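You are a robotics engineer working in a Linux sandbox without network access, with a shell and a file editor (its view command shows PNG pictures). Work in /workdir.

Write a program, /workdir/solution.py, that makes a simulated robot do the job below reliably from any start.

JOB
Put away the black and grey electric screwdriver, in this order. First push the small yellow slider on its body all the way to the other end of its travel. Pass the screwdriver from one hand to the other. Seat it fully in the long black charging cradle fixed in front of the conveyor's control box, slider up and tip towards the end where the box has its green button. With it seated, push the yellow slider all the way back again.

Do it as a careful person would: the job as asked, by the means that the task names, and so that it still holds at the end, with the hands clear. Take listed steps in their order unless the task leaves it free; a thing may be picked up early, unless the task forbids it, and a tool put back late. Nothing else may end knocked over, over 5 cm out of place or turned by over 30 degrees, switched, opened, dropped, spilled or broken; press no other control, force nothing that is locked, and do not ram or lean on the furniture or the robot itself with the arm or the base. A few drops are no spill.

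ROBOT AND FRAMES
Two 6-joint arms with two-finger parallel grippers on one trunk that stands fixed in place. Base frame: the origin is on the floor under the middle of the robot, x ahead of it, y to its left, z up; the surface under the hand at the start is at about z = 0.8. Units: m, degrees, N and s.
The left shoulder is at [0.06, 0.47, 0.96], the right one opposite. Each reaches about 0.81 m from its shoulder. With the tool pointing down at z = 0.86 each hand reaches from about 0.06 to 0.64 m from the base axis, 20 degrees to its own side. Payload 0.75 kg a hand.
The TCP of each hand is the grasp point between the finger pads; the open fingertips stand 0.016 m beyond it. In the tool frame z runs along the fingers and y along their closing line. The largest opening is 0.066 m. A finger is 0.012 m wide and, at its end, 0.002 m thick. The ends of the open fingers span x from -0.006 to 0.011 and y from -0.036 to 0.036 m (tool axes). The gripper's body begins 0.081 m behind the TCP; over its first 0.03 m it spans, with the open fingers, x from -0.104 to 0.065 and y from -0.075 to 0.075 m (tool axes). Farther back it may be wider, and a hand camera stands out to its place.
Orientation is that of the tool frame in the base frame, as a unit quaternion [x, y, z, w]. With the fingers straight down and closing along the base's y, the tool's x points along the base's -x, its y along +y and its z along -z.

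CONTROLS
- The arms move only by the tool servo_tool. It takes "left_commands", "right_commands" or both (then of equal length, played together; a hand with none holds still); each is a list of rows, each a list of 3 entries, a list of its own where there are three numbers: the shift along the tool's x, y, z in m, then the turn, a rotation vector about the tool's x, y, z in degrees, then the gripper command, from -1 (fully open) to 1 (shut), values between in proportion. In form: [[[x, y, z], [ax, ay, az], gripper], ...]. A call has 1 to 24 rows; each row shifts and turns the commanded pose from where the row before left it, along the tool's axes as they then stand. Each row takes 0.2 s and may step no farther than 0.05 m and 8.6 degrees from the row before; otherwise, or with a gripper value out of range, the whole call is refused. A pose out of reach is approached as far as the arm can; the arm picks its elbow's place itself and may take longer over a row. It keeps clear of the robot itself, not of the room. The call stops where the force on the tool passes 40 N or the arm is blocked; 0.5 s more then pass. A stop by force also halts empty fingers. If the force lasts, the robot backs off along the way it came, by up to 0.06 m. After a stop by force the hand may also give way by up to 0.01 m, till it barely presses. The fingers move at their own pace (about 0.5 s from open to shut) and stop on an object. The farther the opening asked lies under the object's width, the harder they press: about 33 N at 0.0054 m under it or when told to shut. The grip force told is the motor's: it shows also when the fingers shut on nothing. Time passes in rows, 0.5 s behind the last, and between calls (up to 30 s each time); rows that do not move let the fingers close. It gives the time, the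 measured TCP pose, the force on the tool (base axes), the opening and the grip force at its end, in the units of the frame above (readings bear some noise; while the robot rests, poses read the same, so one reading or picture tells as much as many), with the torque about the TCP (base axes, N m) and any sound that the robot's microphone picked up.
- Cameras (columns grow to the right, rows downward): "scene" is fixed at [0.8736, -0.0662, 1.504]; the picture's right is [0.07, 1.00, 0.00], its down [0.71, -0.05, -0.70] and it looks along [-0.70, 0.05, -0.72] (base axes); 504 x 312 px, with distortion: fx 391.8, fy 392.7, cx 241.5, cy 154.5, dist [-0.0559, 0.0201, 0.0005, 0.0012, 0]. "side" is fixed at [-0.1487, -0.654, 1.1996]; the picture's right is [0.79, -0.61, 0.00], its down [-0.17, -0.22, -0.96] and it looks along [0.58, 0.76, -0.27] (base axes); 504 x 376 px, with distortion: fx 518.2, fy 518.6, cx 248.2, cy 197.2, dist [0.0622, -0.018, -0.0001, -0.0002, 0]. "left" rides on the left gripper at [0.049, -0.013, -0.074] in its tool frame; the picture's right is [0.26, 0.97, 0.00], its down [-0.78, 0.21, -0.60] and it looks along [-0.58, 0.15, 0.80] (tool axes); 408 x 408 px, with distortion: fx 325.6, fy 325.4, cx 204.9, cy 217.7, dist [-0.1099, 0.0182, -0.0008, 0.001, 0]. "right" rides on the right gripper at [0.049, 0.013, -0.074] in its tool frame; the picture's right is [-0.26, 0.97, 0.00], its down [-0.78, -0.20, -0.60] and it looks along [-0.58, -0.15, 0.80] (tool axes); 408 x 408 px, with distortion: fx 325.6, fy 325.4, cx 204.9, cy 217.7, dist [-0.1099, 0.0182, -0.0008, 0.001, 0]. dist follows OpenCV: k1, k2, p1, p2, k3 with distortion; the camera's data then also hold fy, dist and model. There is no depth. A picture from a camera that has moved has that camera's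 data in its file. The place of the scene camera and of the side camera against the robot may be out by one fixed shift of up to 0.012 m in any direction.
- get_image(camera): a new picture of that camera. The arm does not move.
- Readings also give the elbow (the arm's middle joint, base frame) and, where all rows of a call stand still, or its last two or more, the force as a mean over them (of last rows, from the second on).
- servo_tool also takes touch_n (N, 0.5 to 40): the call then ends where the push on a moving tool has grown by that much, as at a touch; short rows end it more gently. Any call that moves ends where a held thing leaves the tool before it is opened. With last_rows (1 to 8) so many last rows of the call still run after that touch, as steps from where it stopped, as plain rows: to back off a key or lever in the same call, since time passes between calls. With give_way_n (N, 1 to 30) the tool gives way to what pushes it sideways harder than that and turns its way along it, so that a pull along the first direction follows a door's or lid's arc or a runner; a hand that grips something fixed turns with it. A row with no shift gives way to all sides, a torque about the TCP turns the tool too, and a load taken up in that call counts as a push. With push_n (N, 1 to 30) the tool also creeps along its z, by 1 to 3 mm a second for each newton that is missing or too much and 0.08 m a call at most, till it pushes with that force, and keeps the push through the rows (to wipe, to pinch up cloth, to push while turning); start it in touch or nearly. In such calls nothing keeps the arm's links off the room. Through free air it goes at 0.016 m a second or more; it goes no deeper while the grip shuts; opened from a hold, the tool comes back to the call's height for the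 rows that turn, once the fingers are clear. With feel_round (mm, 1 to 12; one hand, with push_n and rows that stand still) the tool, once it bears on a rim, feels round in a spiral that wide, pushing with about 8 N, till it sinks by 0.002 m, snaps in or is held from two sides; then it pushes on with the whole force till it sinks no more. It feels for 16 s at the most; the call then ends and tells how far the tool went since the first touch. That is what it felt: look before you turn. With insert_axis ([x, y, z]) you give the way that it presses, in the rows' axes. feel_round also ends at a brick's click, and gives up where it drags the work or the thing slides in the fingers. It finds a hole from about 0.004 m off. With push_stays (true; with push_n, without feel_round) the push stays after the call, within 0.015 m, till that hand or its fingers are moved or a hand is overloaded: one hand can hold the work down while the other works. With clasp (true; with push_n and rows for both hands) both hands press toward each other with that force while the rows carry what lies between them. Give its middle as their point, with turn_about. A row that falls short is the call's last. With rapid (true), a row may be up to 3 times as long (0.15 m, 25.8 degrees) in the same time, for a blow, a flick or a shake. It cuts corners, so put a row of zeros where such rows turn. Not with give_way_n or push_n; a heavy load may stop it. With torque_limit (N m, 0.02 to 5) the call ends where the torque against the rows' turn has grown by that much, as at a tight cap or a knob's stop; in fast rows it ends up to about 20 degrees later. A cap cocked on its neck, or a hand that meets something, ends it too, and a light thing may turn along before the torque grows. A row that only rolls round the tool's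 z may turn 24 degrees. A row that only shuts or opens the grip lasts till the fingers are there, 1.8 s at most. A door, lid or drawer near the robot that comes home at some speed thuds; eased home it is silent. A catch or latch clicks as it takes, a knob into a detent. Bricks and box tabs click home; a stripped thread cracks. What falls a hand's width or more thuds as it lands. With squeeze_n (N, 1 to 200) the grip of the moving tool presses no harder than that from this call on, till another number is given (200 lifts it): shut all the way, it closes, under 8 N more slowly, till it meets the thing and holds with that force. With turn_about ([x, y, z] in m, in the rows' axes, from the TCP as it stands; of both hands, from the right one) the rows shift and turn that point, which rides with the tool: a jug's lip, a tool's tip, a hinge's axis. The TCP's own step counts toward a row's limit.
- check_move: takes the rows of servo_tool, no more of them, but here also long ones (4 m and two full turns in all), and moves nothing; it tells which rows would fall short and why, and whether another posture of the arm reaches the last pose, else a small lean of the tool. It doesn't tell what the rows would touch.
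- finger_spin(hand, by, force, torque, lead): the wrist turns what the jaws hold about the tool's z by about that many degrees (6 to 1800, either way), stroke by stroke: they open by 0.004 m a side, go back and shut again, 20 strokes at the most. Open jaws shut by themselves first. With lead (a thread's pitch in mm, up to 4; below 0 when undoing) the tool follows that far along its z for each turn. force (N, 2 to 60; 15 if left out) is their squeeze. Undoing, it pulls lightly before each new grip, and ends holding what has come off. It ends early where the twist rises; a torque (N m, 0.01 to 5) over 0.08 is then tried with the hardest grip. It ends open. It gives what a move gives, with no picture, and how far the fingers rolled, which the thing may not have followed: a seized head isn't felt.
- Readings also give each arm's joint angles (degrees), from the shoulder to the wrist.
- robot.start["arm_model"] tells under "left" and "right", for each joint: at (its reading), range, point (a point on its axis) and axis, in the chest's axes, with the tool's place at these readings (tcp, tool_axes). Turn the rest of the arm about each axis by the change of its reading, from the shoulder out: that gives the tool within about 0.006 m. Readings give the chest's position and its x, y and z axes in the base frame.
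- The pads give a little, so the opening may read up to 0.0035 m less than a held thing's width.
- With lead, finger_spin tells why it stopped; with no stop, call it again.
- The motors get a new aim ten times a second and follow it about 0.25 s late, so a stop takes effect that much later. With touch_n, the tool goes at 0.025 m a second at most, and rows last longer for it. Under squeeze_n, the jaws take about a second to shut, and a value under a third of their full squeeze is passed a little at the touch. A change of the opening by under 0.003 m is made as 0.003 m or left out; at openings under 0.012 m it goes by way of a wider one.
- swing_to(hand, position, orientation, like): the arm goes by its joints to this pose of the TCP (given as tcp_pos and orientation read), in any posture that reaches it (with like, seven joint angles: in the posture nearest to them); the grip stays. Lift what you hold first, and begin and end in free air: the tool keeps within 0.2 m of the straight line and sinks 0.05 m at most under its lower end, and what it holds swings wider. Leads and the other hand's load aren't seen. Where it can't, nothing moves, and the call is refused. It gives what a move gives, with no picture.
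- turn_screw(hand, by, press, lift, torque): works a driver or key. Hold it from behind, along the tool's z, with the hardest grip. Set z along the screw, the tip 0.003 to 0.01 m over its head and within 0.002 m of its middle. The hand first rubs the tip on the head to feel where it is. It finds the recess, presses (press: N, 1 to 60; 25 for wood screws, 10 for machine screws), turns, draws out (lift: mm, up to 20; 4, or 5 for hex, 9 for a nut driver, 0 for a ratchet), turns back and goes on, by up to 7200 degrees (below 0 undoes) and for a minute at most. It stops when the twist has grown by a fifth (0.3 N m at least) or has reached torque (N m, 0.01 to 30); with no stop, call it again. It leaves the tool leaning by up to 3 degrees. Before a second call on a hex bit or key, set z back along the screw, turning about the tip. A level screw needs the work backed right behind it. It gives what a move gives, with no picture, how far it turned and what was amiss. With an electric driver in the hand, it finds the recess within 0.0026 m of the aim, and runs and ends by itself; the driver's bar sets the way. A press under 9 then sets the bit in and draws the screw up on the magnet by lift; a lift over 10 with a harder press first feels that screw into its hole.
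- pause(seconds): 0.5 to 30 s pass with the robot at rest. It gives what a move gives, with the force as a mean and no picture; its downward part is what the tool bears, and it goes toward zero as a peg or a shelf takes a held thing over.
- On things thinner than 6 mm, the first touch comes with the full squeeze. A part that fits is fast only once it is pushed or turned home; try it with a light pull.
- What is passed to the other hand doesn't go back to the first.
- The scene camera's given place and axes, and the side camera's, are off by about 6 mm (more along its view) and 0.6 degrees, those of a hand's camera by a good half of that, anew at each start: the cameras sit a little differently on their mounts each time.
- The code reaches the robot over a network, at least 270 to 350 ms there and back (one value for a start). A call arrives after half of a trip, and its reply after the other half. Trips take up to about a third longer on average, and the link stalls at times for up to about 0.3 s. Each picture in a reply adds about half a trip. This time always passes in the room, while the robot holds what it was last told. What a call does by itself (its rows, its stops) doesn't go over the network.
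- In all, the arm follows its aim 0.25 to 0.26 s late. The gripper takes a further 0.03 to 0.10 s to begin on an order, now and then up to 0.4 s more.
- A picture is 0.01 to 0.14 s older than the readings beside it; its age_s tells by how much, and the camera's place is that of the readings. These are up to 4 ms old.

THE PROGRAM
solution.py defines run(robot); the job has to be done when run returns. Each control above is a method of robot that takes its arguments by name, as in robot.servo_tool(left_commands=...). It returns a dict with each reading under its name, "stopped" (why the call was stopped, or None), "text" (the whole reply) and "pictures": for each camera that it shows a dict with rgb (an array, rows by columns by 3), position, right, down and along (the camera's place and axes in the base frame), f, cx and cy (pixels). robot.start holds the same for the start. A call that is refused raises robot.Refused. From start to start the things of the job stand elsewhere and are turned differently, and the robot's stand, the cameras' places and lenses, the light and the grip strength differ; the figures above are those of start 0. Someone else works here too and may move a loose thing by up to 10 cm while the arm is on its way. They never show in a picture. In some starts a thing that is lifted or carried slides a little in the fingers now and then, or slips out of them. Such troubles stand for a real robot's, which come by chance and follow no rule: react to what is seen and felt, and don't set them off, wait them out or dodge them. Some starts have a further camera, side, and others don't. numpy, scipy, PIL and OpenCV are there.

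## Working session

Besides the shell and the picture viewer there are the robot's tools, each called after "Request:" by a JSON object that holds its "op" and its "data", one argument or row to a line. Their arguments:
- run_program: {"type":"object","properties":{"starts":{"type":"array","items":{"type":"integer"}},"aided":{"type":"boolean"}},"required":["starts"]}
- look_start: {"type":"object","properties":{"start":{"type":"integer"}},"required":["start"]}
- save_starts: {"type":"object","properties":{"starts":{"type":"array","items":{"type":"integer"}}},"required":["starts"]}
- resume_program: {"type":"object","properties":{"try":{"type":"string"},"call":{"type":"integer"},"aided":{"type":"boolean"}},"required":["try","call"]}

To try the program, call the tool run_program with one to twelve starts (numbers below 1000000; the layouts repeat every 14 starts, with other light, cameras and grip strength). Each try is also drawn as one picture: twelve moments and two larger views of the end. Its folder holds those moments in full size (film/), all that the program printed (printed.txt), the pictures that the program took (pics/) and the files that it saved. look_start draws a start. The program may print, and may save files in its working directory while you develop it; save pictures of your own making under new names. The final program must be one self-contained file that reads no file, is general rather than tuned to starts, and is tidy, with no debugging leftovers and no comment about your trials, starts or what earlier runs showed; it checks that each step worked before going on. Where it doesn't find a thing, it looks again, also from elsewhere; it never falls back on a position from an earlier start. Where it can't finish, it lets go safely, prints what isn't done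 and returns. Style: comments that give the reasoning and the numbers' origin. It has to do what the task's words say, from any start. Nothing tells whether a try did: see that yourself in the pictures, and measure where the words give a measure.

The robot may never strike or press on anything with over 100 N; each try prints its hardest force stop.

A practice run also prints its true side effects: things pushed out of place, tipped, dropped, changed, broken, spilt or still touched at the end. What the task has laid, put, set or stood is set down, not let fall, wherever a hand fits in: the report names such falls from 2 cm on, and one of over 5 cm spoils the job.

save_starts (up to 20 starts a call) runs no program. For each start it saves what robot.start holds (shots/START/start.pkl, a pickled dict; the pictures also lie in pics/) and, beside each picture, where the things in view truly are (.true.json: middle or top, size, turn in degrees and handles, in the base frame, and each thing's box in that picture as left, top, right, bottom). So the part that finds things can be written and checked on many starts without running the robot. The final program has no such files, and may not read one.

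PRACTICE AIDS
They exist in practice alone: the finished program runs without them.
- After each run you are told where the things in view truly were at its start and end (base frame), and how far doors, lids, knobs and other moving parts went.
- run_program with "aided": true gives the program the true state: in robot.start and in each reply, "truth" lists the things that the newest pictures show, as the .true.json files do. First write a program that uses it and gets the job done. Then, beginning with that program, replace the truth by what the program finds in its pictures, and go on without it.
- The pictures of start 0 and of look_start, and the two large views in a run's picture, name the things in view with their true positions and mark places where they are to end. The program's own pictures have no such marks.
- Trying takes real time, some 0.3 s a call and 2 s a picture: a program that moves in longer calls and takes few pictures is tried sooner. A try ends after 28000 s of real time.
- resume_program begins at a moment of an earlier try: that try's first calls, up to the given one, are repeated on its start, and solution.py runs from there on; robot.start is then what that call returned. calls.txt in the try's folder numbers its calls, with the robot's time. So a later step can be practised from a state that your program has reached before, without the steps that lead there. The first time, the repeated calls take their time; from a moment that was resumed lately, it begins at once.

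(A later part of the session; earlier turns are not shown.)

Request:
{"op": "run_program", "data": {
  "starts": [100,101,102,103,104,105,106]
}}

```text
start 100: the program ran to its end; ended at 230 s after 116 calls; force stops 0; side effects: none; picture: runs/023_start100/film.png
truly, at the start (base frame, m): screwdriver direction slider middle [0.351, 0.341, 0.841], slid to 0.0 (shut 0.0, open 0.009); electric screwdriver middle [0.362, 0.305, 0.819], turned -73.0 degrees; charging cradle top [0.517, -0.1, 0.812], turned -90.0 degrees; screwdriver bit middle [0.326, 0.425, 0.819], turned to -0.0 degrees (shut 0.0, open 360.0); screwdriver chuck middle [0.334, 0.4, 0.819], slid to -0.0 (shut 0.0, open 0.003); green start button middle [0.588, -0.098, 0.866], slid to -0.0 (shut 0.0, open 0.004); red stop button middle [0.588, -0.145, 0.866], slid to -0.0 (shut 0.0, open 0.004); belt direction switch middle [0.588, -0.197, 0.87], turned to 45.0 degrees (shut -45.0, open 45.0); scan button middle [0.535, 0.672, 0.826], slid to -0.0 (shut 0.0, open 0.002); yellow code scanner middle [0.535, 0.66, 0.813], turned -90.0 degrees; belt speed dial middle [0.588, -0.252, 0.87], turned to 0.0 degrees (shut -135.0, open 135.0); steel screw dish middle [0.605, 0.184, 0.809], turned -90.0 degrees
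truly, at the end (base frame, m): screwdriver direction slider middle [0.518, -0.064, 0.853], slid to 0.0 (shut 0.0, open 0.009); electric screwdriver middle [0.518, -0.101, 0.831], turned -90.0 degrees; charging cradle top [0.517, -0.1, 0.812], turned -90.0 degrees; belt speed dial middle [0.588, -0.252, 0.87], turned to 0.0 degrees (shut -135.0, open 135.0); emergency stop button middle [0.615, -0.313, 0.884], slid to 0.0 (shut 0.0, open 0.006); contact block slider middle [0.536, -0.56, 0.845], slid to 0.045 (shut 0.0, open 0.045); lid middle [0.628, -0.46, 0.943], turned -90.0 degrees; belt direction switch middle [0.588, -0.197, 0.87], turned to 45.0 degrees (shut -45.0, open 45.0); detergent bottle middle [0.628, -0.46, 0.874], turned -90.0 degrees; red stop button middle [0.588, -0.145, 0.866], slid to -0.0 (shut 0.0, open 0.004); main switch middle [0.642, -0.24, 0.87], turned to 90.0 degrees (shut 0.0, open 90.0); steel screw dish middle [0.605, 0.184, 0.809], turned -90.0 degrees; green start button middle [0.588, -0.098, 0.866], slid to -0.0 (shut 0.0, open 0.004); yellow code scanner middle [0.535, 0.66, 0.813], turned -90.0 degrees; scan button middle [0.535, 0.672, 0.826], slid to -0.0 (shut 0.0, open 0.002); screwdriver bit middle [0.518, 0.023, 0.831], turned to 0.0 degrees (shut 0.0, open 360.0)
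truly, parts that move: screwdriver direction slider slides from 0 (shut) to 9 (open) mm: 0 at the start, 0 to 9 on the way, 0 at the end; screwdriver bit turns from 0 (shut) to 360 (open) degrees: -0 at the start, -0 to -0 on the way, 0 at the end; screwdriver chuck slides from 0 (shut) to 3 (open) mm: -0 at the start, -0 to -0 on the way, -0 at the end; green start button slides from 0 (shut) to 4 (open) mm: -0 at the start, -0 to -0 on the way, -0 at the end; red stop button slides from 0 (shut) to 4 (open) mm: -0 at the start, -0 to -0 on the way, -0 at the end; belt direction switch turns from -45 (shut) to 45 (open) degrees: 45 at the start, 45 to 45 on the way, 45 at the end; scan button slides from 0 (shut) to 2 (open) mm: -0 at the start, -0 to -0 on the way, -0 at the end; belt speed dial turns from -135 (shut) to 135 (open) degrees: 0 at the start, 0 to 0 on the way, 0 at the end
Starting over from where things are: stopped in row 7 (right hand): the held thing left the tool; the commanded pose is now the measured one
Done.

start 101: the program ran to its end; ended at 176 s after 89 calls; force stops 0; side effects: none; picture: runs/023_start101/film.png
truly, at the start (base frame, m): screwdriver direction slider middle [0.326, 0.14, 0.841], slid to 0.0 (shut 0.0, open 0.009); electric screwdriver middle [0.354, 0.117, 0.819], turned -39.0 degrees; charging cradle top [0.517, -0.1, 0.812], turned -90.0 degrees; screwdriver chuck middle [0.277, 0.179, 0.819], slid to -0.0 (shut 0.0, open 0.003); screwdriver bit middle [0.257, 0.195, 0.819], turned to 0.0 degrees (shut 0.0, open 360.0); green start button middle [0.588, -0.098, 0.866], slid to -0.0 (shut 0.0, open 0.004); red stop button middle [0.588, -0.145, 0.866], slid to -0.0 (shut 0.0, open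 0.004); steel screw dish middle [0.605, 0.193, 0.809], turned -90.0 degrees; belt direction switch middle [0.588, -0.197, 0.87], turned to 45.0 degrees (shut -45.0, open 45.0); belt speed dial middle [0.588, -0.252, 0.87], turned to 0.0 degrees (shut -135.0, open 135.0); main switch middle [0.642, -0.24, 0.87], turned to 90.0 degrees (shut 0.0, open 90.0)
truly, at the end (base frame, m): screwdriver direction slider middle [0.518, -0.063, 0.853], slid to 0.0001 (shut 0.0, open 0.009); electric screwdriver middle [0.518, -0.1, 0.831], turned -90.0 degrees; charging cradle top [0.517, -0.1, 0.812], turned -90.0 degrees; belt speed dial middle [0.588, -0.252, 0.87], turned to 0.0 degrees (shut -135.0, open 135.0); emergency stop button middle [0.615, -0.313, 0.884], slid to 0.0 (shut 0.0, open 0.006); contact block slider middle [0.536, -0.56, 0.845], slid to 0.045 (shut 0.0, open 0.045); lid middle [0.628, -0.46, 0.943], turned -90.0 degrees; belt direction switch middle [0.588, -0.197, 0.87], turned to 45.0 degrees (shut -45.0, open 45.0); detergent bottle middle [0.628, -0.46, 0.874], turned -90.0 degrees; red stop button middle [0.588, -0.145, 0.866], slid to -0.0 (shut 0.0, open 0.004); main switch middle [0.642, -0.24, 0.87], turned to 90.0 degrees (shut 0.0, open 90.0); black test lead middle [0.539, -0.644, 0.866]; steel screw dish middle [0.605, 0.193, 0.809], turned -90.0 degrees; green start button middle [0.588, -0.098, 0.866], slid to -0.0 (shut 0.0, open 0.004); yellow code scanner middle [0.535, 0.66, 0.813], turned -90.0 degrees; screwdriver bit middle [0.518, 0.024, 0.831], turned to -0.0 degrees (shut 0.0, open 360.0)
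truly, parts that move: screwdriver direction slider slides from 0 (shut) to 9 (open) mm: 0 at the start, 0 to 9 on the way, 0.1 at the end; screwdriver chuck slides from 0 (shut) to 3 (open) mm: -0 at the start, -0 to -0 on the way, -0 at the end; screwdriver bit turns from 0 (shut) to 360 (open) degrees: 0 at the start, 0 to 0 on the way, -0 at the end; green start button slides from 0 (shut) to 4 (open) mm: -0 at the start, -0 to -0 on the way, -0 at the end; red stop button slides from 0 (shut) to 4 (open) mm: -0 at the start, -0 to -0 on the way, -0 at the end; belt direction switch turns from -45 (shut) to 45 (open) degrees: 45 at the start, 45 to 45 on the way, 45 at the end; belt speed dial turns from -135 (shut) to 135 (open) degrees: 0 at the start, 0 to 0 on the way, 0 at the end; main switch turns from 0 (shut) to 90 (open) degrees: 90 at the start, 90 to 90 on the way, 90 at the end
Done.

start 102: the program ran to its end; ended at 185 s after 91 calls; force stops 0; side effects: none; picture: runs/023_start102/film.png
truly, at the start (base frame, m): screwdriver direction slider middle [0.319, -0.068, 0.841], slid to 0.0 (shut 0.0, open 0.009); electric screwdriver middle [0.356, -0.068, 0.819], turned 0.0 degrees; charging cradle top [0.517, -0.15, 0.812], turned -90.0 degrees; screwdriver chuck middle [0.257, -0.069, 0.819], slid to -0.0 (shut 0.0, open 0.003); screwdriver bit middle [0.231, -0.069, 0.819], turned to -0.0 degrees (shut 0.0, open 360.0); belt direction switch middle [0.588, -0.247, 0.87], turned to 45.0 degrees (shut -45.0, open 45.0); belt speed dial middle [0.588, -0.302, 0.87], turned to 0.0 degrees (shut -135.0, open 135.0); red stop button middle [0.588, -0.195, 0.866], slid to -0.0 (shut 0.0, open 0.004); green start button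 middle [0.588, -0.148, 0.866], slid to -0.0 (shut 0.0, open 0.004); emergency stop button middle [0.615, -0.363, 0.884], slid to 0.0 (shut 0.0, open 0.006); steel screw dish middle [0.637, -0.015, 0.809], turned -90.0 degrees; main switch middle [0.642, -0.29, 0.87], turned to 90.0 degrees (shut 0.0, open 90.0); detergent bottle middle [0.628, -0.51, 0.874], turned -90.0 degrees
truly, at the end (base frame, m): screwdriver direction slider middle [0.518, -0.11, 0.853], slid to 0.0 (shut 0.0, open 0.009); electric screwdriver middle [0.518, -0.147, 0.831], turned -90.0 degrees; charging cradle top [0.517, -0.15, 0.812], turned -90.0 degrees; belt speed dial middle [0.588, -0.302, 0.87], turned to 0.0 degrees (shut -135.0, open 135.0); belt direction switch middle [0.588, -0.247, 0.87], turned to 45.0 degrees (shut -45.0, open 45.0); emergency stop button middle [0.615, -0.363, 0.884], slid to 0.0 (shut 0.0, open 0.006); red stop button middle [0.588, -0.195, 0.866], slid to -0.0 (shut 0.0, open 0.004); lid middle [0.628, -0.51, 0.943], turned -90.0 degrees; main switch middle [0.642, -0.29, 0.87], turned to 90.0 degrees (shut 0.0, open 90.0); contact block slider middle [0.536, -0.61, 0.845], slid to 0.045 (shut 0.0, open 0.045); green start button middle [0.588, -0.148, 0.866], slid to -0.0 (shut 0.0, open 0.004); detergent bottle middle [0.628, -0.51, 0.874], turned -90.0 degrees; yellow code scanner middle [0.535, 0.61, 0.813], turned -90.0 degrees; screwdriver chuck middle [0.518, -0.048, 0.831], slid to -0.0 (shut 0.0, open 0.003); black test lead middle [0.539, -0.694, 0.866]; screwdriver bit middle [0.518, -0.022, 0.831], turned to 0.0 degrees (shut 0.0, open 360.0)
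truly, parts that move: screwdriver direction slider slides from 0 (shut) to 9 (open) mm: 0 at the start, 0 to 9 on the way, 0 at the end; screwdriver chuck slides from 0 (shut) to 3 (open) mm: -0 at the start, -0 to -0 on the way, -0 at the end; screwdriver bit turns from 0 (shut) to 360 (open) degrees: -0 at the start, -0 to -0 on the way, 0 at the end; belt direction switch turns from -45 (shut) to 45 (open) degrees: 45 at the start, 45 to 45 on the way, 45 at the end; belt speed dial turns from -135 (shut) to 135 (open) degrees: 0 at the start, 0 to 0 on the way, 0 at the end; red stop button slides from 0 (shut) to 4 (open) mm: -0 at the start, -0 to -0 on the way, -0 at the end; green start button slides from 0 (shut) to 4 (open) mm: -0 at the start, -0 to -0 on the way, -0 at the end; emergency stop button slides from 0 (shut) to 6 (open) mm: 0 at the start, 0 to 0 on the way, 0 at the end
Done.

start 103: the program ran to its end; ended at 180 s after 90 calls; force stops 0; side effects: none; picture: runs/023_start103/film.png
truly, at the start (base frame, m): screwdriver direction slider middle [0.306, -0.078, 0.841], slid to 0.0 (shut 0.0, open 0.009); electric screwdriver middle [0.317, -0.114, 0.819], turned -72.0 degrees; charging cradle top [0.567, -0.15, 0.812], turned -90.0 degrees; screwdriver bit middle [0.279, 0.005, 0.819], turned to -0.0 degrees (shut 0.0, open 360.0); screwdriver chuck middle [0.287, -0.019, 0.819], slid to -0.0 (shut 0.0, open 0.003); belt speed dial middle [0.638, -0.302, 0.87], turned to 0.0 degrees (shut -135.0, open 135.0); emergency stop button middle [0.665, -0.363, 0.884], slid to 0.0 (shut 0.0, open 0.006); lid middle [0.678, -0.51, 0.943], turned -90.0 degrees; belt direction switch middle [0.638, -0.247, 0.87],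 turned to 45.0 degrees (shut -45.0, open 45.0); main switch middle [0.692, -0.29, 0.87], turned to 90.0 degrees (shut 0.0, open 90.0); detergent bottle middle [0.678, -0.51, 0.874], turned -90.0 degrees; red stop button middle [0.638, -0.195, 0.866], slid to -0.0 (shut 0.0, open 0.004); contact block slider middle [0.586, -0.61, 0.845], slid to 0.045 (shut 0.0, open 0.045); pan head screw middle [0.531, -0.007, 0.807], turned -62.0 degrees; pan head screw middle [0.54, 0.005, 0.807], turned 9.0 degrees; pan head screw middle [0.542, -0.008, 0.807], turned 155.0 degrees
truly, at the end (base frame, m): screwdriver direction slider middle [0.568, -0.114, 0.853], slid to 0.0 (shut 0.0, open 0.009); electric screwdriver middle [0.568, -0.151, 0.831], turned -90.0 degrees; charging cradle top [0.567, -0.15, 0.812], turned -90.0 degrees; belt speed dial middle [0.638, -0.302, 0.87], turned to 0.0 degrees (shut -135.0, open 135.0); belt direction switch middle [0.638, -0.247, 0.87], turned to 45.0 degrees (shut -45.0, open 45.0); emergency stop button middle [0.665, -0.363, 0.884], slid to 0.0 (shut 0.0, open 0.006); red stop button middle [0.638, -0.195, 0.866], slid to -0.0 (shut 0.0, open 0.004); contact block slider middle [0.586, -0.61, 0.845], slid to 0.045 (shut 0.0, open 0.045); lid middle [0.678, -0.51, 0.943], turned -90.0 degrees; main switch middle [0.692, -0.29, 0.87], turned to 90.0 degrees (shut 0.0, open 90.0); green start button middle [0.638, -0.148, 0.866], slid to -0.0 (shut 0.0, open 0.004); detergent bottle middle [0.678, -0.51, 0.874], turned -90.0 degrees; screwdriver chuck middle [0.568, -0.052, 0.831], slid to -0.0 (shut 0.0, open 0.003)
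truly, parts that move: screwdriver direction slider slides from 0 (shut) to 9 (open) mm: 0 at the start, 0 to 9 on the way, 0 at the end; screwdriver bit turns from 0 (shut) to 360 (open) degrees: -0 at the start, -0 to -0 on the way, -0 at the end; screwdriver chuck slides from 0 (shut) to 3 (open) mm: -0 at the start, -0 to -0 on the way, -0 at the end; belt speed dial turns from -135 (shut) to 135 (open) degrees: 0 at the start, 0 to 0 on the way, 0 at the end; emergency stop button slides from 0 (shut) to 6 (open) mm: 0 at the start, 0 to 0 on the way, 0 at the end; belt direction switch turns from -45 (shut) to 45 (open) degrees: 45 at the start, 45 to 45 on the way, 45 at the end; main switch turns from 0 (shut) to 90 (open) degrees: 90 at the start, 90 to 90 on the way, 90 at the end; red stop button slides from 0 (shut) to 4 (open) mm: -0 at the start, -0 to -0 on the way, -0 at the end
Done.

start 104: the program ran to its end; ended at 176 s after 88 calls; force stops 0; side effects: none; picture: runs/023_start104/film.png
truly, at the start (base frame, m): screwdriver direction slider middle [0.369, -0.006, 0.841], slid to 0.0 (shut 0.0, open 0.009); electric screwdriver middle [0.359, -0.042, 0.819], turned -106.0 degrees; charging cradle top [0.567, -0.05, 0.812], turned -90.0 degrees; screwdriver chuck middle [0.387, 0.053, 0.819], slid to -0.0 (shut 0.0, open 0.003); screwdriver bit middle [0.394, 0.078, 0.819], turned to 0.0 degrees (shut 0.0, open 360.0); belt direction switch middle [0.638, -0.147, 0.87], turned to 45.0 degrees (shut -45.0, open 45.0); belt speed dial middle [0.638, -0.202, 0.87], turned to 0.0 degrees (shut -135.0, open 135.0); red stop button middle [0.638, -0.095, 0.866], slid to -0.0 (shut 0.0, open 0.004); green start button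 middle [0.638, -0.048, 0.866], slid to -0.0 (shut 0.0, open 0.004); emergency stop button middle [0.665, -0.263, 0.884], slid to 0.0 (shut 0.0, open 0.006); pan head screw middle [0.57, 0.081, 0.807], turned 137.0 degrees; pan head screw middle [0.574, 0.093, 0.807], turned -62.0 degrees; pan head screw middle [0.581, 0.079, 0.807], turned 19.0 degrees; pan head screw middle [0.584, 0.092, 0.807], turned 155.0 degrees; pan head screw middle [0.582, 0.105, 0.807], turned 9.0 degrees; steel screw dish middle [0.584, 0.085, 0.809], turned -90.0 degrees
truly, at the end (base frame, m): screwdriver direction slider middle [0.568, -0.012, 0.853], slid to 0.0 (shut 0.0, open 0.009); electric screwdriver middle [0.568, -0.049, 0.831], turned -90.0 degrees; charging cradle top [0.567, -0.05, 0.812], turned -90.0 degrees; contact block slider middle [0.586, -0.51, 0.845], slid to 0.045 (shut 0.0, open 0.045); lid middle [0.678, -0.41, 0.943], turned -90.0 degrees; black test lead middle [0.589, -0.594, 0.866]; emergency stop button middle [0.665, -0.263, 0.884], slid to 0.0 (shut 0.0, open 0.006); belt speed dial middle [0.638, -0.202, 0.87], turned to 0.0 degrees (shut -135.0, open 135.0); detergent bottle middle [0.678, -0.41, 0.874], turned -90.0 degrees; test supply switch middle [0.53, -0.695, 0.884], turned to -45.0 degrees (shut -45.0, open 45.0); belt direction switch middle [0.638, -0.147, 0.87], turned to 45.0 degrees (shut -45.0, open 45.0); screwdriver bit middle [0.568, 0.075, 0.831], turned to -0.0 degrees (shut 0.0, open 360.0); pan head screw middle [0.582, 0.105, 0.807], turned 9.0 degrees; cross screwdriver middle [0.43, -0.74, 0.815], turned -86.0 degrees; pan head screw middle [0.574, 0.093, 0.807], turned -62.0 degrees; pan head screw middle [0.57, 0.081, 0.807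], turned 137.0 degrees
truly, parts that move: screwdriver direction slider slides from 0 (shut) to 9 (open) mm: 0 at the start, 0 to 9 on the way, 0 at the end; screwdriver chuck slides from 0 (shut) to 3 (open) mm: -0 at the start, -0 to -0 on the way, -0 at the end; screwdriver bit turns from 0 (shut) to 360 (open) degrees: 0 at the start, 0 to 0 on the way, -0 at the end; belt direction switch turns from -45 (shut) to 45 (open) degrees: 45 at the start, 45 to 45 on the way, 45 at the end; belt speed dial turns from -135 (shut) to 135 (open) degrees: 0 at the start, 0 to 0 on the way, 0 at the end; red stop button slides from 0 (shut) to 4 (open) mm: -0 at the start, -0 to -0 on the way, -0 at the end; green start button slides from 0 (shut) to 4 (open) mm: -0 at the start, -0 to -0 on the way, -0 at the end; emergency stop button slides from 0 (shut) to 6 (open) mm: 0 at the start, 0 to 0 on the way, 0 at the end
Done.

start 105: the program ran to its end; ended at 172 s after 89 calls; force stops 0; side effects: none; picture: runs/023_start105/film.png
truly, at the start (base frame, m): screwdriver direction slider middle [0.294, -0.026, 0.841], slid to 0.0 (shut 0.0, open 0.009); electric screwdriver middle [0.289, -0.063, 0.819], turned -97.0 degrees; charging cradle top [0.517, -0.15, 0.812], turned -90.0 degrees; screwdriver bit middle [0.304, 0.061, 0.819], turned to -0.0 degrees (shut 0.0, open 360.0); screwdriver chuck middle [0.301, 0.035, 0.819], slid to -0.0 (shut 0.0, open 0.003); belt direction switch middle [0.588, -0.247, 0.87], turned to 45.0 degrees (shut -45.0, open 45.0); red stop button middle [0.588, -0.195, 0.866], slid to -0.0 (shut 0.0, open 0.004); belt speed dial middle [0.588, -0.302, 0.87], turned to 0.0 degrees (shut -135.0, open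 135.0); green start button middle [0.588, -0.148, 0.866], slid to -0.0 (shut 0.0, open 0.004); emergency stop button middle [0.615, -0.363, 0.884], slid to 0.0 (shut 0.0, open 0.006); main switch middle [0.642, -0.29, 0.87], turned to 90.0 degrees (shut 0.0, open 90.0); pan head screw middle [0.535, -0.019, 0.807], turned 137.0 degrees; pan head screw middle [0.538, -0.007, 0.807], turned -62.0 degrees; pan head screw middle [0.547, 0.005, 0.807], turned 9.0 degrees; pan head screw middle [0.546, -0.021, 0.807], turned 19.0 degrees; pan head screw middle [0.549, -0.008, 0.807], turned 155.0 degrees
truly, at the end (base frame, m): screwdriver direction slider middle [0.516, -0.111, 0.853], slid to 0.0 (shut 0.0, open 0.009); electric screwdriver middle [0.516, -0.148, 0.831], turned -90.0 degrees; charging cradle top [0.517, -0.15, 0.812], turned -90.0 degrees; belt speed dial middle [0.588, -0.302, 0.87], turned to 0.0 degrees (shut -135.0, open 135.0); emergency stop button middle [0.615, -0.363, 0.884], slid to 0.0 (shut 0.0, open 0.006); belt direction switch middle [0.588, -0.247, 0.87], turned to 45.0 degrees (shut -45.0, open 45.0); red stop button middle [0.588, -0.195, 0.866], slid to -0.0 (shut 0.0, open 0.004); lid middle [0.628, -0.51, 0.943], turned -90.0 degrees; contact block slider middle [0.536, -0.61, 0.845], slid to 0.045 (shut 0.0, open 0.045); main switch middle [0.642, -0.29, 0.87], turned to 90.0 degrees (shut 0.0, open 90.0); detergent bottle middle [0.628, -0.51, 0.874], turned -90.0 degrees; green start button middle [0.588, -0.148, 0.866], slid to -0.0 (shut 0.0, open 0.004); yellow code scanner middle [0.535, 0.61, 0.813], turned -90.0 degrees; screwdriver chuck middle [0.515, -0.049, 0.831], slid to -0.0 (shut 0.0, open 0.003); black test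 lead middle [0.539, -0.694, 0.866]; screwdriver bit middle [0.515, -0.024, 0.831], turned to -0.0 degrees (shut 0.0, open 360.0)
truly, parts that move: screwdriver direction slider slides from 0 (shut) to 9 (open) mm: 0 at the start, 0 to 9 on the way, 0 at the end; screwdriver bit turns from 0 (shut) to 360 (open) degrees: -0 at the start, -0 to -0 on the way, -0 at the end; screwdriver chuck slides from 0 (shut) to 3 (open) mm: -0 at the start, -0 to -0 on the way, -0 at the end; belt direction switch turns from -45 (shut) to 45 (open) degrees: 45 at the start, 45 to 45 on the way, 45 at the end; red stop button slides from 0 (shut) to 4 (open) mm: -0 at the start, -0 to -0 on the way, -0 at the end; belt speed dial turns from -135 (shut) to 135 (open) degrees: 0 at the start, 0 to 0 on the way, 0 at the end; green start button slides from 0 (shut) to 4 (open) mm: -0 at the start, -0 to -0 on the way, -0 at the end; emergency stop button slides from 0 (shut) to 6 (open) mm: 0 at the start, 0 to 0 on the way, 0 at the end
Done.

start 106: the program ran to its end; ended at 182 s after 92 calls; force stops 0; side effects: none; picture: runs/023_start106/film.png
truly, at the start (base frame, m): screwdriver direction slider middle [0.339, -0.02, 0.841], slid to 0.0 (shut 0.0, open 0.009); electric screwdriver middle [0.352, -0.055, 0.819], turned -69.0 degrees; charging cradle top [0.517, -0.15, 0.812], turned -90.0 degrees; screwdriver bit middle [0.309, 0.062, 0.819], turned to -0.0 degrees (shut 0.0, open 360.0); screwdriver chuck middle [0.318, 0.038, 0.819], slid to -0.0 (shut 0.0, open 0.003); pan head screw middle [0.536, 0.005, 0.807], turned 9.0 degrees; steel screw dish middle [0.538, -0.015, 0.809], turned -90.0 degrees; pan head screw middle [0.552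, 0.003, 0.807], turned 61.0 degrees; belt direction switch middle [0.588, -0.247, 0.87], turned to 45.0 degrees (shut -45.0, open 45.0); pan head screw middle [0.549, -0.007, 0.807], turned -68.0 degrees; red stop button middle [0.588, -0.195, 0.866], slid to -0.0 (shut 0.0, open 0.004); green start button middle [0.588, -0.148, 0.866], slid to -0.0 (shut 0.0, open 0.004); belt speed dial middle [0.588, -0.302, 0.87], turned to 0.0 degrees (shut -135.0, open 135.0); emergency stop button middle [0.615, -0.363, 0.884], slid to 0.0 (shut 0.0, open 0.006); main switch middle [0.642, -0.29, 0.87], turned to 90.0 degrees (shut 0.0, open 90.0); lid middle [0.628, -0.51, 0.943], turned -90.0 degrees
truly, at the end (base frame, m): screwdriver direction slider middle [0.518, -0.114, 0.853], slid to 0.0 (shut 0.0, open 0.009); electric screwdriver middle [0.518, -0.152, 0.831], turned -90.0 degrees; charging cradle top [0.517, -0.15, 0.812], turned -90.0 degrees; belt speed dial middle [0.588, -0.302, 0.87], turned to 0.0 degrees (shut -135.0, open 135.0); belt direction switch middle [0.588, -0.247, 0.87], turned to 45.0 degrees (shut -45.0, open 45.0); emergency stop button middle [0.615, -0.363, 0.884], slid to 0.0 (shut 0.0, open 0.006); red stop button middle [0.588, -0.195, 0.866], slid to -0.0 (shut 0.0, open 0.004); lid middle [0.628, -0.51, 0.943], turned -90.0 degrees; main switch middle [0.642, -0.29, 0.87], turned to 90.0 degrees (shut 0.0, open 90.0); contact block slider middle [0.536, -0.61, 0.845], slid to 0.045 (shut 0.0, open 0.045); green start button middle [0.588, -0.148, 0.866], slid to -0.0 (shut 0.0, open 0.004); detergent bottle middle [0.628, -0.51, 0.874], turned -90.0 degrees; yellow code scanner middle [0.535, 0.61, 0.813], turned -90.0 degrees; scan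 button middle [0.535, 0.622, 0.826], slid to -0.0 (shut 0.0, open 0.002); screwdriver chuck middle [0.518, -0.052, 0.831], slid to -0.0 (shut 0.0, open 0.003); screwdriver bit middle [0.518, -0.027, 0.831], turned to 0.0 degrees (shut 0.0, open 360.0)
truly, parts that move: screwdriver direction slider slides from 0 (shut) to 9 (open) mm: 0 at the start, 0 to 9 on the way, 0 at the end; screwdriver bit turns from 0 (shut) to 360 (open) degrees: -0 at the start, -0 to -0 on the way, 0 at the end; screwdriver chuck slides from 0 (shut) to 3 (open) mm: -0 at the start, -0 to -0 on the way, -0 at the end; belt direction switch turns from -45 (shut) to 45 (open) degrees: 45 at the start, 45 to 45 on the way, 45 at the end; red stop button slides from 0 (shut) to 4 (open) mm: -0 at the start, -0 to -0 on the way, -0 at the end; green start button slides from 0 (shut) to 4 (open) mm: -0 at the start, -0 to -0 on the way, -0 at the end; belt speed dial turns from -135 (shut) to 135 (open) degrees: 0 at the start, 0 to 0 on the way, 0 at the end; emergency stop button slides from 0 (shut) to 6 (open) mm: 0 at the start, 0 to 0 on the way, 0 at the end
Done.
```

View /workdir/runs/023_start100/film.png

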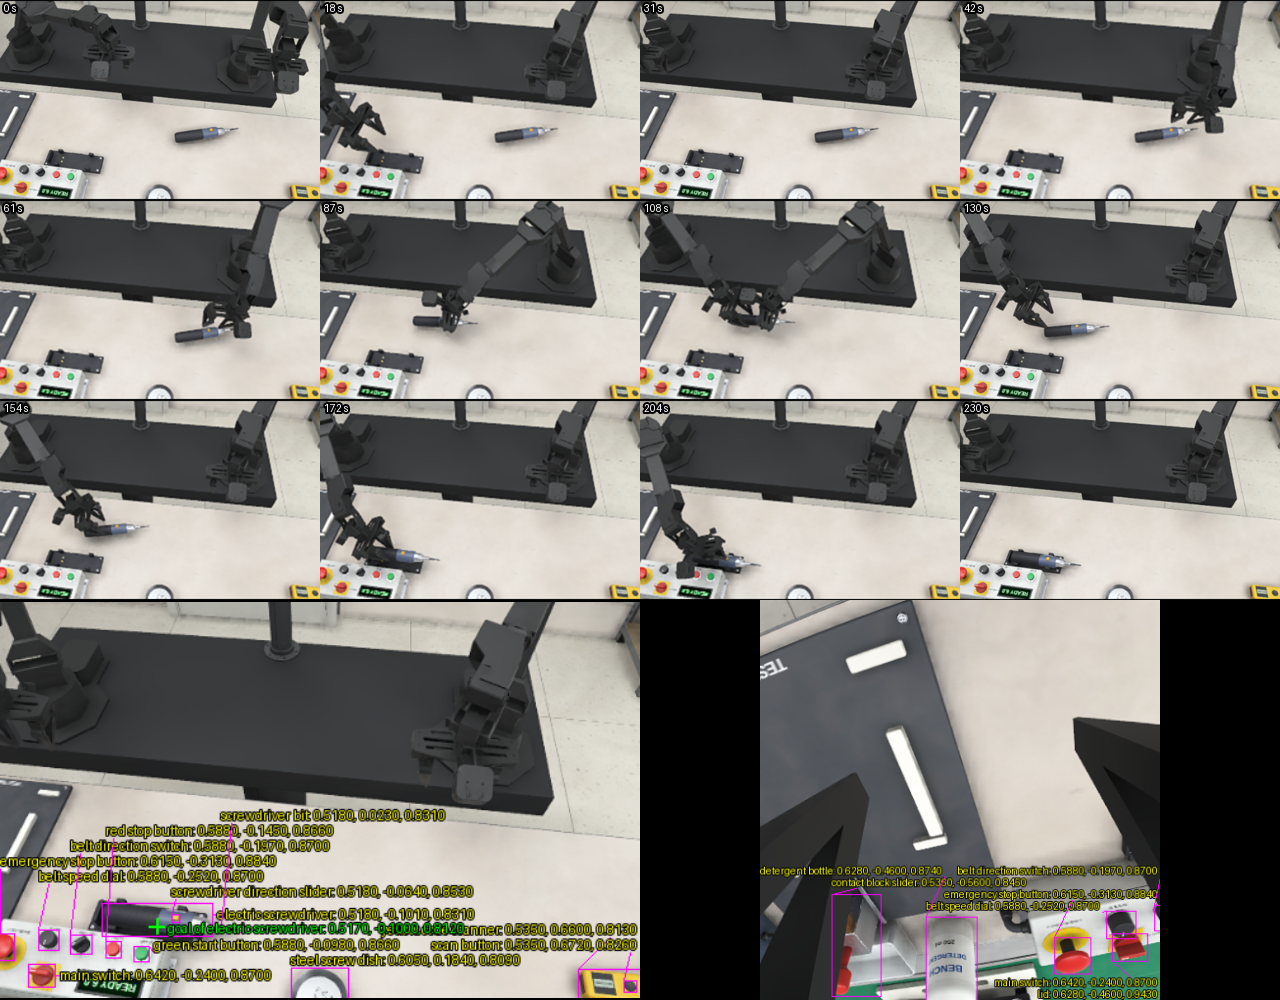

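```bash
cd /workdir/runs/023_start100; ls . pics film | head -80; cut -c1-220 calls.txt | sed -n 40,95p
```

```text
.:
calls.txt
film
film.png
pics
printed.txt
solution.py

film:
00_0s.png
01_18s.png
02_31s.png
03_42s.png
04_61s.png
05_87s.png
06_108s.png
07_130s.png
08_154s.png
09_172s.png
10_204s.png
11_230s.png

pics:
000_left.json
000_left.png
000_right.json
000_right.png
000_scene.json
000_scene.png
000_side.json
000_side.png
002_scene.json
002_scene.png
003_side.json
003_side.png
004_right.json
004_right.png
005_left.json
005_left.png
008_right.json
008_right.png
010_right.json
010_right.png
014_right.json
014_right.png
017_right.json
017_right.png
021_scene.json
021_scene.png
022_side.json
022_side.png
023_left.json
023_left.png
024_right.json
024_right.png
027_left.json
027_left.png
028_left.json
028_left.png
031_left.json
031_left.png
033_left.json
033_left.png
036_left.json
036_left.png
045_left.json
045_left.png
050_left.json
050_left.png
052_left.json
052_left.png
056_left.json
056_left.png
062_left.json
062_left.png
066_right.json
066_right.png
069_right.json
069_right.png
073_right.json
40 71.1 s get_image
41 73.4 s servo_tool
42 73.7 s get_image
43 76.5 s servo_tool
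44 78.2 s servo_tool
45 78.6 s get_image
46 81.2 s servo_tool
47 86.9 s servo_tool
48 88.6 s servo_tool
49 90.4 s servo_tool
50 90.8 s get_image
51 96.7 s servo_tool
52 99.0 s servo_tool
53 99.4 s get_image
54 102.4 s servo_tool
55 102.8 s get_image
56 106.2 s servo_tool
57 108.0 s servo_tool
58 108.3 s get_image
59 110.3 s servo_tool
60 110.6 s get_image
61 113.4 s servo_tool
62 116.3 s servo_tool
63 121.8 s servo_tool
64 122.1 s get_image
65 125.3 s servo_tool
66 127.6 s servo_tool
67 129.3 s servo_tool
68 129.7 s get_image
69 130.2 s get_image
70 130.8 s get_image
71 131.3 s get_image
72 137.3 s servo_tool
73 140.2 s servo_tool
74 140.6 s get_image
75 141.2 s get_image
76 145.1 s servo_tool
77 145.4 s get_image
78 151.2 s servo_tool
79 151.6 s get_image
80 154.1 s servo_tool
81 154.5 s get_image
82 157.4 s servo_tool
83 159.4 s servo_tool
84 159.7 s get_image
85 162.6 s servo_tool
86 164.5 s servo_tool
87 167.6 s servo_tool
88 168.0 s get_image
89 171.9 s servo_tool
90 173.9 s servo_tool
91 177.2 s servo_tool
92 178.6 s servo_tool
93 181.7 s servo_tool
94 183.3 s servo_tool
95 185.2 s servo_tool
```

Request:
{"op": "run_program", "data": {
  "starts": [107,108,109,110,111,112,113,114,115,116,117,118]
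}}

```text
start 107: the program ran to its end; ended at 179 s after 87 calls; force stops 0; side effects: none; picture: runs/024_start107/film.png
truly, at the start (base frame, m): screwdriver direction slider middle [0.303, -0.019, 0.841], slid to 0.0 (shut 0.0, open 0.009); electric screwdriver middle [0.324, -0.05, 0.819], turned -55.0 degrees; charging cradle top [0.517, -0.15, 0.812], turned -90.0 degrees; screwdriver chuck middle [0.267, 0.031, 0.819], slid to -0.0 (shut 0.0, open 0.003); screwdriver bit middle [0.252, 0.052, 0.819], turned to 0.0 degrees (shut 0.0, open 360.0); belt direction switch middle [0.588, -0.247, 0.87], turned to 45.0 degrees (shut -45.0, open 45.0); red stop button middle [0.588, -0.195, 0.866], slid to -0.0 (shut 0.0, open 0.004); belt speed dial middle [0.588, -0.302, 0.87], turned to 0.0 degrees (shut -135.0, open 135.0); green start button middle [0.588, -0.148, 0.866], slid to -0.0 (shut 0.0, open 0.004); emergency stop button middle [0.615, -0.363, 0.884], slid to 0.0 (shut 0.0, open 0.006); steel screw dish middle [0.605, 0.024, 0.809], turned -90.0 degrees; main switch middle [0.642, -0.29, 0.87], turned to 90.0 degrees (shut 0.0, open 90.0)
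truly, at the end (base frame, m): screwdriver direction slider middle [0.516, -0.112, 0.853], slid to 0.0 (shut 0.0, open 0.009); electric screwdriver middle [0.516, -0.149, 0.831], turned -90.0 degrees; charging cradle top [0.517, -0.15, 0.812], turned -90.0 degrees; belt speed dial middle [0.588, -0.302, 0.87], turned to 0.0 degrees (shut -135.0, open 135.0); emergency stop button middle [0.615, -0.363, 0.884], slid to 0.0 (shut 0.0, open 0.006); belt direction switch middle [0.588, -0.247, 0.87], turned to 45.0 degrees (shut -45.0, open 45.0); red stop button middle [0.588, -0.195, 0.866], slid to -0.0 (shut 0.0, open 0.004); lid middle [0.628, -0.51, 0.943], turned -90.0 degrees; main switch middle [0.642, -0.29, 0.87], turned to 90.0 degrees (shut 0.0, open 90.0); contact block slider middle [0.536, -0.61, 0.845], slid to 0.045 (shut 0.0, open 0.045); green start button middle [0.588, -0.148, 0.866], slid to -0.0 (shut 0.0, open 0.004); detergent bottle middle [0.628, -0.51, 0.874], turned -90.0 degrees; yellow code scanner middle [0.535, 0.61, 0.813], turned -90.0 degrees; screwdriver chuck middle [0.516, -0.05, 0.831], slid to -0.0 (shut 0.0, open 0.003); black test lead middle [0.539, -0.694, 0.866]; screwdriver bit middle [0.516, -0.025, 0.831], turned to 0.0 degrees (shut 0.0, open 360.0)
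truly, parts that move: screwdriver direction slider slides from 0 (shut) to 9 (open) mm: 0 at the start, 0 to 9 on the way, 0 at the end; screwdriver chuck slides from 0 (shut) to 3 (open) mm: -0 at the start, -0 to -0 on the way, -0 at the end; screwdriver bit turns from 0 (shut) to 360 (open) degrees: 0 at the start, 0 to 0 on the way, 0 at the end; belt direction switch turns from -45 (shut) to 45 (open) degrees: 45 at the start, 45 to 45 on the way, 45 at the end; red stop button slides from 0 (shut) to 4 (open) mm: -0 at the start, -0 to -0 on the way, -0 at the end; belt speed dial turns from -135 (shut) to 135 (open) degrees: 0 at the start, 0 to 0 on the way, 0 at the end; green start button slides from 0 (shut) to 4 (open) mm: -0 at the start, -0 to -0 on the way, -0 at the end; emergency stop button slides from 0 (shut) to 6 (open) mm: 0 at the start, 0 to 0 on the way, 0 at the end
Done.

start 108: the program ran to its end; ended at 183 s after 92 calls; force stops 0; side effects: none; picture: runs/024_start108/film.png
truly, at the start (base frame, m): screwdriver direction slider middle [0.334, -0.016, 0.841], slid to 0.0 (shut 0.0, open 0.009); electric screwdriver middle [0.339, -0.053, 0.819], turned -82.0 degrees; charging cradle top [0.517, -0.1, 0.812], turned -90.0 degrees; screwdriver bit middle [0.321, 0.07, 0.819], turned to -0.0 degrees (shut 0.0, open 360.0); screwdriver chuck middle [0.325, 0.045, 0.819], slid to -0.0 (shut 0.0, open 0.003); belt direction switch middle [0.588, -0.197, 0.87], turned to 45.0 degrees (shut -45.0, open 45.0); pan head screw middle [0.504, 0.031, 0.807], turned 137.0 degrees; pan head screw middle [0.508, 0.043, 0.807], turned -62.0 degrees; red stop button middle [0.588, -0.145, 0.866], slid to -0.0 (shut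 0.0, open 0.004); belt speed dial middle [0.588, -0.252, 0.87], turned to 0.0 degrees (shut -135.0, open 135.0); pan head screw middle [0.516, 0.055, 0.807], turned 9.0 degrees; pan head screw middle [0.518, 0.042, 0.807], turned 155.0 degrees; pan head screw middle [0.515, 0.029, 0.807], turned 19.0 degrees; steel screw dish middle [0.518, 0.035, 0.809], turned -90.0 degrees; green start button middle [0.588, -0.098, 0.866], slid to -0.0 (shut 0.0, open 0.004); pan head screw middle [0.529, 0.043, 0.807], turned -68.0 degrees
truly, at the end (base frame, m): screwdriver direction slider middle [0.518, -0.063, 0.853], slid to 0.0 (shut 0.0, open 0.009); electric screwdriver middle [0.518, -0.1, 0.831], turned -90.0 degrees; charging cradle top [0.517, -0.1, 0.812], turned -90.0 degrees; belt speed dial middle [0.588, -0.252, 0.87], turned to 0.0 degrees (shut -135.0, open 135.0); emergency stop button middle [0.615, -0.313, 0.884], slid to 0.0 (shut 0.0, open 0.006); contact block slider middle [0.536, -0.56, 0.845], slid to 0.045 (shut 0.0, open 0.045); lid middle [0.628, -0.46, 0.943], turned -90.0 degrees; belt direction switch middle [0.588, -0.197, 0.87], turned to 45.0 degrees (shut -45.0, open 45.0); detergent bottle middle [0.628, -0.46, 0.874], turned -90.0 degrees; red stop button middle [0.588, -0.145, 0.866], slid to -0.0 (shut 0.0, open 0.004); main switch middle [0.642, -0.24, 0.87], turned to 90.0 degrees (shut 0.0, open 90.0); black test lead middle [0.539, -0.644, 0.866]; green start button middle [0.588, -0.098, 0.866], slid to -0.0 (shut 0.0, open 0.004); yellow code scanner middle [0.535, 0.66, 0.813], turned -90.0 degrees; screwdriver bit middle [0.518, 0.024, 0.831], turned to 0.0 degrees (shut 0.0, open 360.0); steel screw dish middle [0.518, 0.035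, 0.809], turned -90.0 degrees
truly, parts that move: screwdriver direction slider slides from 0 (shut) to 9 (open) mm: 0 at the start, 0 to 9 on the way, 0 at the end; screwdriver bit turns from 0 (shut) to 360 (open) degrees: -0 at the start, -0 to -0 on the way, 0 at the end; screwdriver chuck slides from 0 (shut) to 3 (open) mm: -0 at the start, -0 to -0 on the way, -0 at the end; belt direction switch turns from -45 (shut) to 45 (open) degrees: 45 at the start, 45 to 45 on the way, 45 at the end; red stop button slides from 0 (shut) to 4 (open) mm: -0 at the start, -0 to -0 on the way, -0 at the end; belt speed dial turns from -135 (shut) to 135 (open) degrees: 0 at the start, 0 to 0 on the way, 0 at the end; green start button slides from 0 (shut) to 4 (open) mm: -0 at the start, -0 to -0 on the way, -0 at the end; emergency stop button slides from 0 (shut) to 6 (open) mm: 0 at the start, 0 to 0 on the way, 0 at the end
Done.

start 109: the program ran to its end; ended at 183 s after 89 calls; force stops 0; side effects: none; picture: runs/024_start109/film.png
truly, at the start (base frame, m): screwdriver direction slider middle [0.339, 0.331, 0.841], slid to 0.0 (shut 0.0, open 0.009); electric screwdriver middle [0.376, 0.331, 0.819], turned 0.0 degrees; charging cradle top [0.567, -0.1, 0.812], turned -90.0 degrees; screwdriver chuck middle [0.277, 0.331, 0.819], slid to -0.0 (shut 0.0, open 0.003); screwdriver bit middle [0.251, 0.33, 0.819], turned to -0.0 degrees (shut 0.0, open 360.0); green start button middle [0.638, -0.098, 0.866], slid to -0.0 (shut 0.0, open 0.004); red stop button middle [0.638, -0.145, 0.866], slid to -0.0 (shut 0.0, open 0.004); pan head screw middle [0.653, 0.225, 0.807], turned 9.0 degrees; yellow code scanner middle [0.585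, 0.66, 0.813], turned -90.0 degrees; belt direction switch middle [0.638, -0.197, 0.87], turned to 45.0 degrees (shut -45.0, open 45.0); steel screw dish middle [0.655, 0.204, 0.809], turned -90.0 degrees
truly, at the end (base frame, m): screwdriver direction slider middle [0.568, -0.063, 0.853], slid to 0.0 (shut 0.0, open 0.009); electric screwdriver middle [0.568, -0.1, 0.831], turned -90.0 degrees; charging cradle top [0.567, -0.1, 0.812], turned -90.0 degrees; belt speed dial middle [0.638, -0.252, 0.87], turned to 0.0 degrees (shut -135.0, open 135.0); contact block slider middle [0.586, -0.56, 0.845], slid to 0.045 (shut 0.0, open 0.045); emergency stop button middle [0.665, -0.313, 0.884], slid to 0.0 (shut 0.0, open 0.006); lid middle [0.678, -0.46, 0.943], turned -90.0 degrees; belt direction switch middle [0.638, -0.197, 0.87], turned to 45.0 degrees (shut -45.0, open 45.0); detergent bottle middle [0.678, -0.46, 0.874], turned -90.0 degrees; red stop button middle [0.638, -0.145, 0.866], slid to -0.0 (shut 0.0, open 0.004); black test lead middle [0.589, -0.644, 0.866]; pan head screw middle [0.653, 0.225, 0.807], turned 9.0 degrees; main switch middle [0.692, -0.24, 0.87], turned to 90.0 degrees (shut 0.0, open 90.0); steel screw dish middle [0.655, 0.204, 0.809], turned -90.0 degrees; green start button middle [0.638, -0.098, 0.866], slid to -0.0 (shut 0.0, open 0.004)
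truly, parts that move: screwdriver direction slider slides from 0 (shut) to 9 (open) mm: 0 at the start, 0 to 9 on the way, 0 at the end; screwdriver chuck slides from 0 (shut) to 3 (open) mm: -0 at the start, -0 to -0 on the way, -0 at the end; screwdriver bit turns from 0 (shut) to 360 (open) degrees: -0 at the start, -0 to -0 on the way, 0 at the end; green start button slides from 0 (shut) to 4 (open) mm: -0 at the start, -0 to -0 on the way, -0 at the end; red stop button slides from 0 (shut) to 4 (open) mm: -0 at the start, -0 to -0 on the way, -0 at the end; belt direction switch turns from -45 (shut) to 45 (open) degrees: 45 at the start, 45 to 45 on the way, 45 at the end; belt speed dial turns from -135 (shut) to 135 (open) degrees: 0 at the start, 0 to 0 on the way, 0 at the end; main switch turns from 0 (shut) to 90 (open) degrees: 90 at the start, 90 to 90 on the way, 90 at the end
Done.

start 110: the program ran to its end; ended at 180 s after 91 calls; force stops 0; side effects: none; picture: runs/024_start110/film.png
truly, at the start (base frame, m): screwdriver direction slider middle [0.375, 0.064, 0.841], slid to 0.0 (shut 0.0, open 0.009); electric screwdriver middle [0.368, 0.028, 0.819], turned -102.0 degrees; charging cradle top [0.517, -0.05, 0.812], turned -90.0 degrees; screwdriver chuck middle [0.389, 0.125, 0.819], slid to -0.0 (shut 0.0, open 0.003); screwdriver bit middle [0.394, 0.15, 0.819], turned to 0.0 degrees (shut 0.0, open 360.0); pan head screw middle [0.494, 0.081, 0.807], turned 137.0 degrees; pan head screw middle [0.497, 0.093, 0.807], turned -62.0 degrees; pan head screw middle [0.506, 0.106, 0.807], turned 9.0 degrees; pan head screw middle [0.508, 0.092, 0.807], turned 155.0 degrees; pan head screw middle [0.505, 0.079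, 0.807], turned 19.0 degrees; steel screw dish middle [0.508, 0.085, 0.809], turned -90.0 degrees; pan head screw middle [0.519, 0.093, 0.807], turned -68.0 degrees; pan head screw middle [0.518, 0.081, 0.807], turned 142.0 degrees; pan head screw middle [0.522, 0.103, 0.807], turned 61.0 degrees; pan head screw middle [0.523, 0.071, 0.807], turned 168.0 degrees; pan head screw middle [0.529, 0.08, 0.807], turned 111.0 degrees
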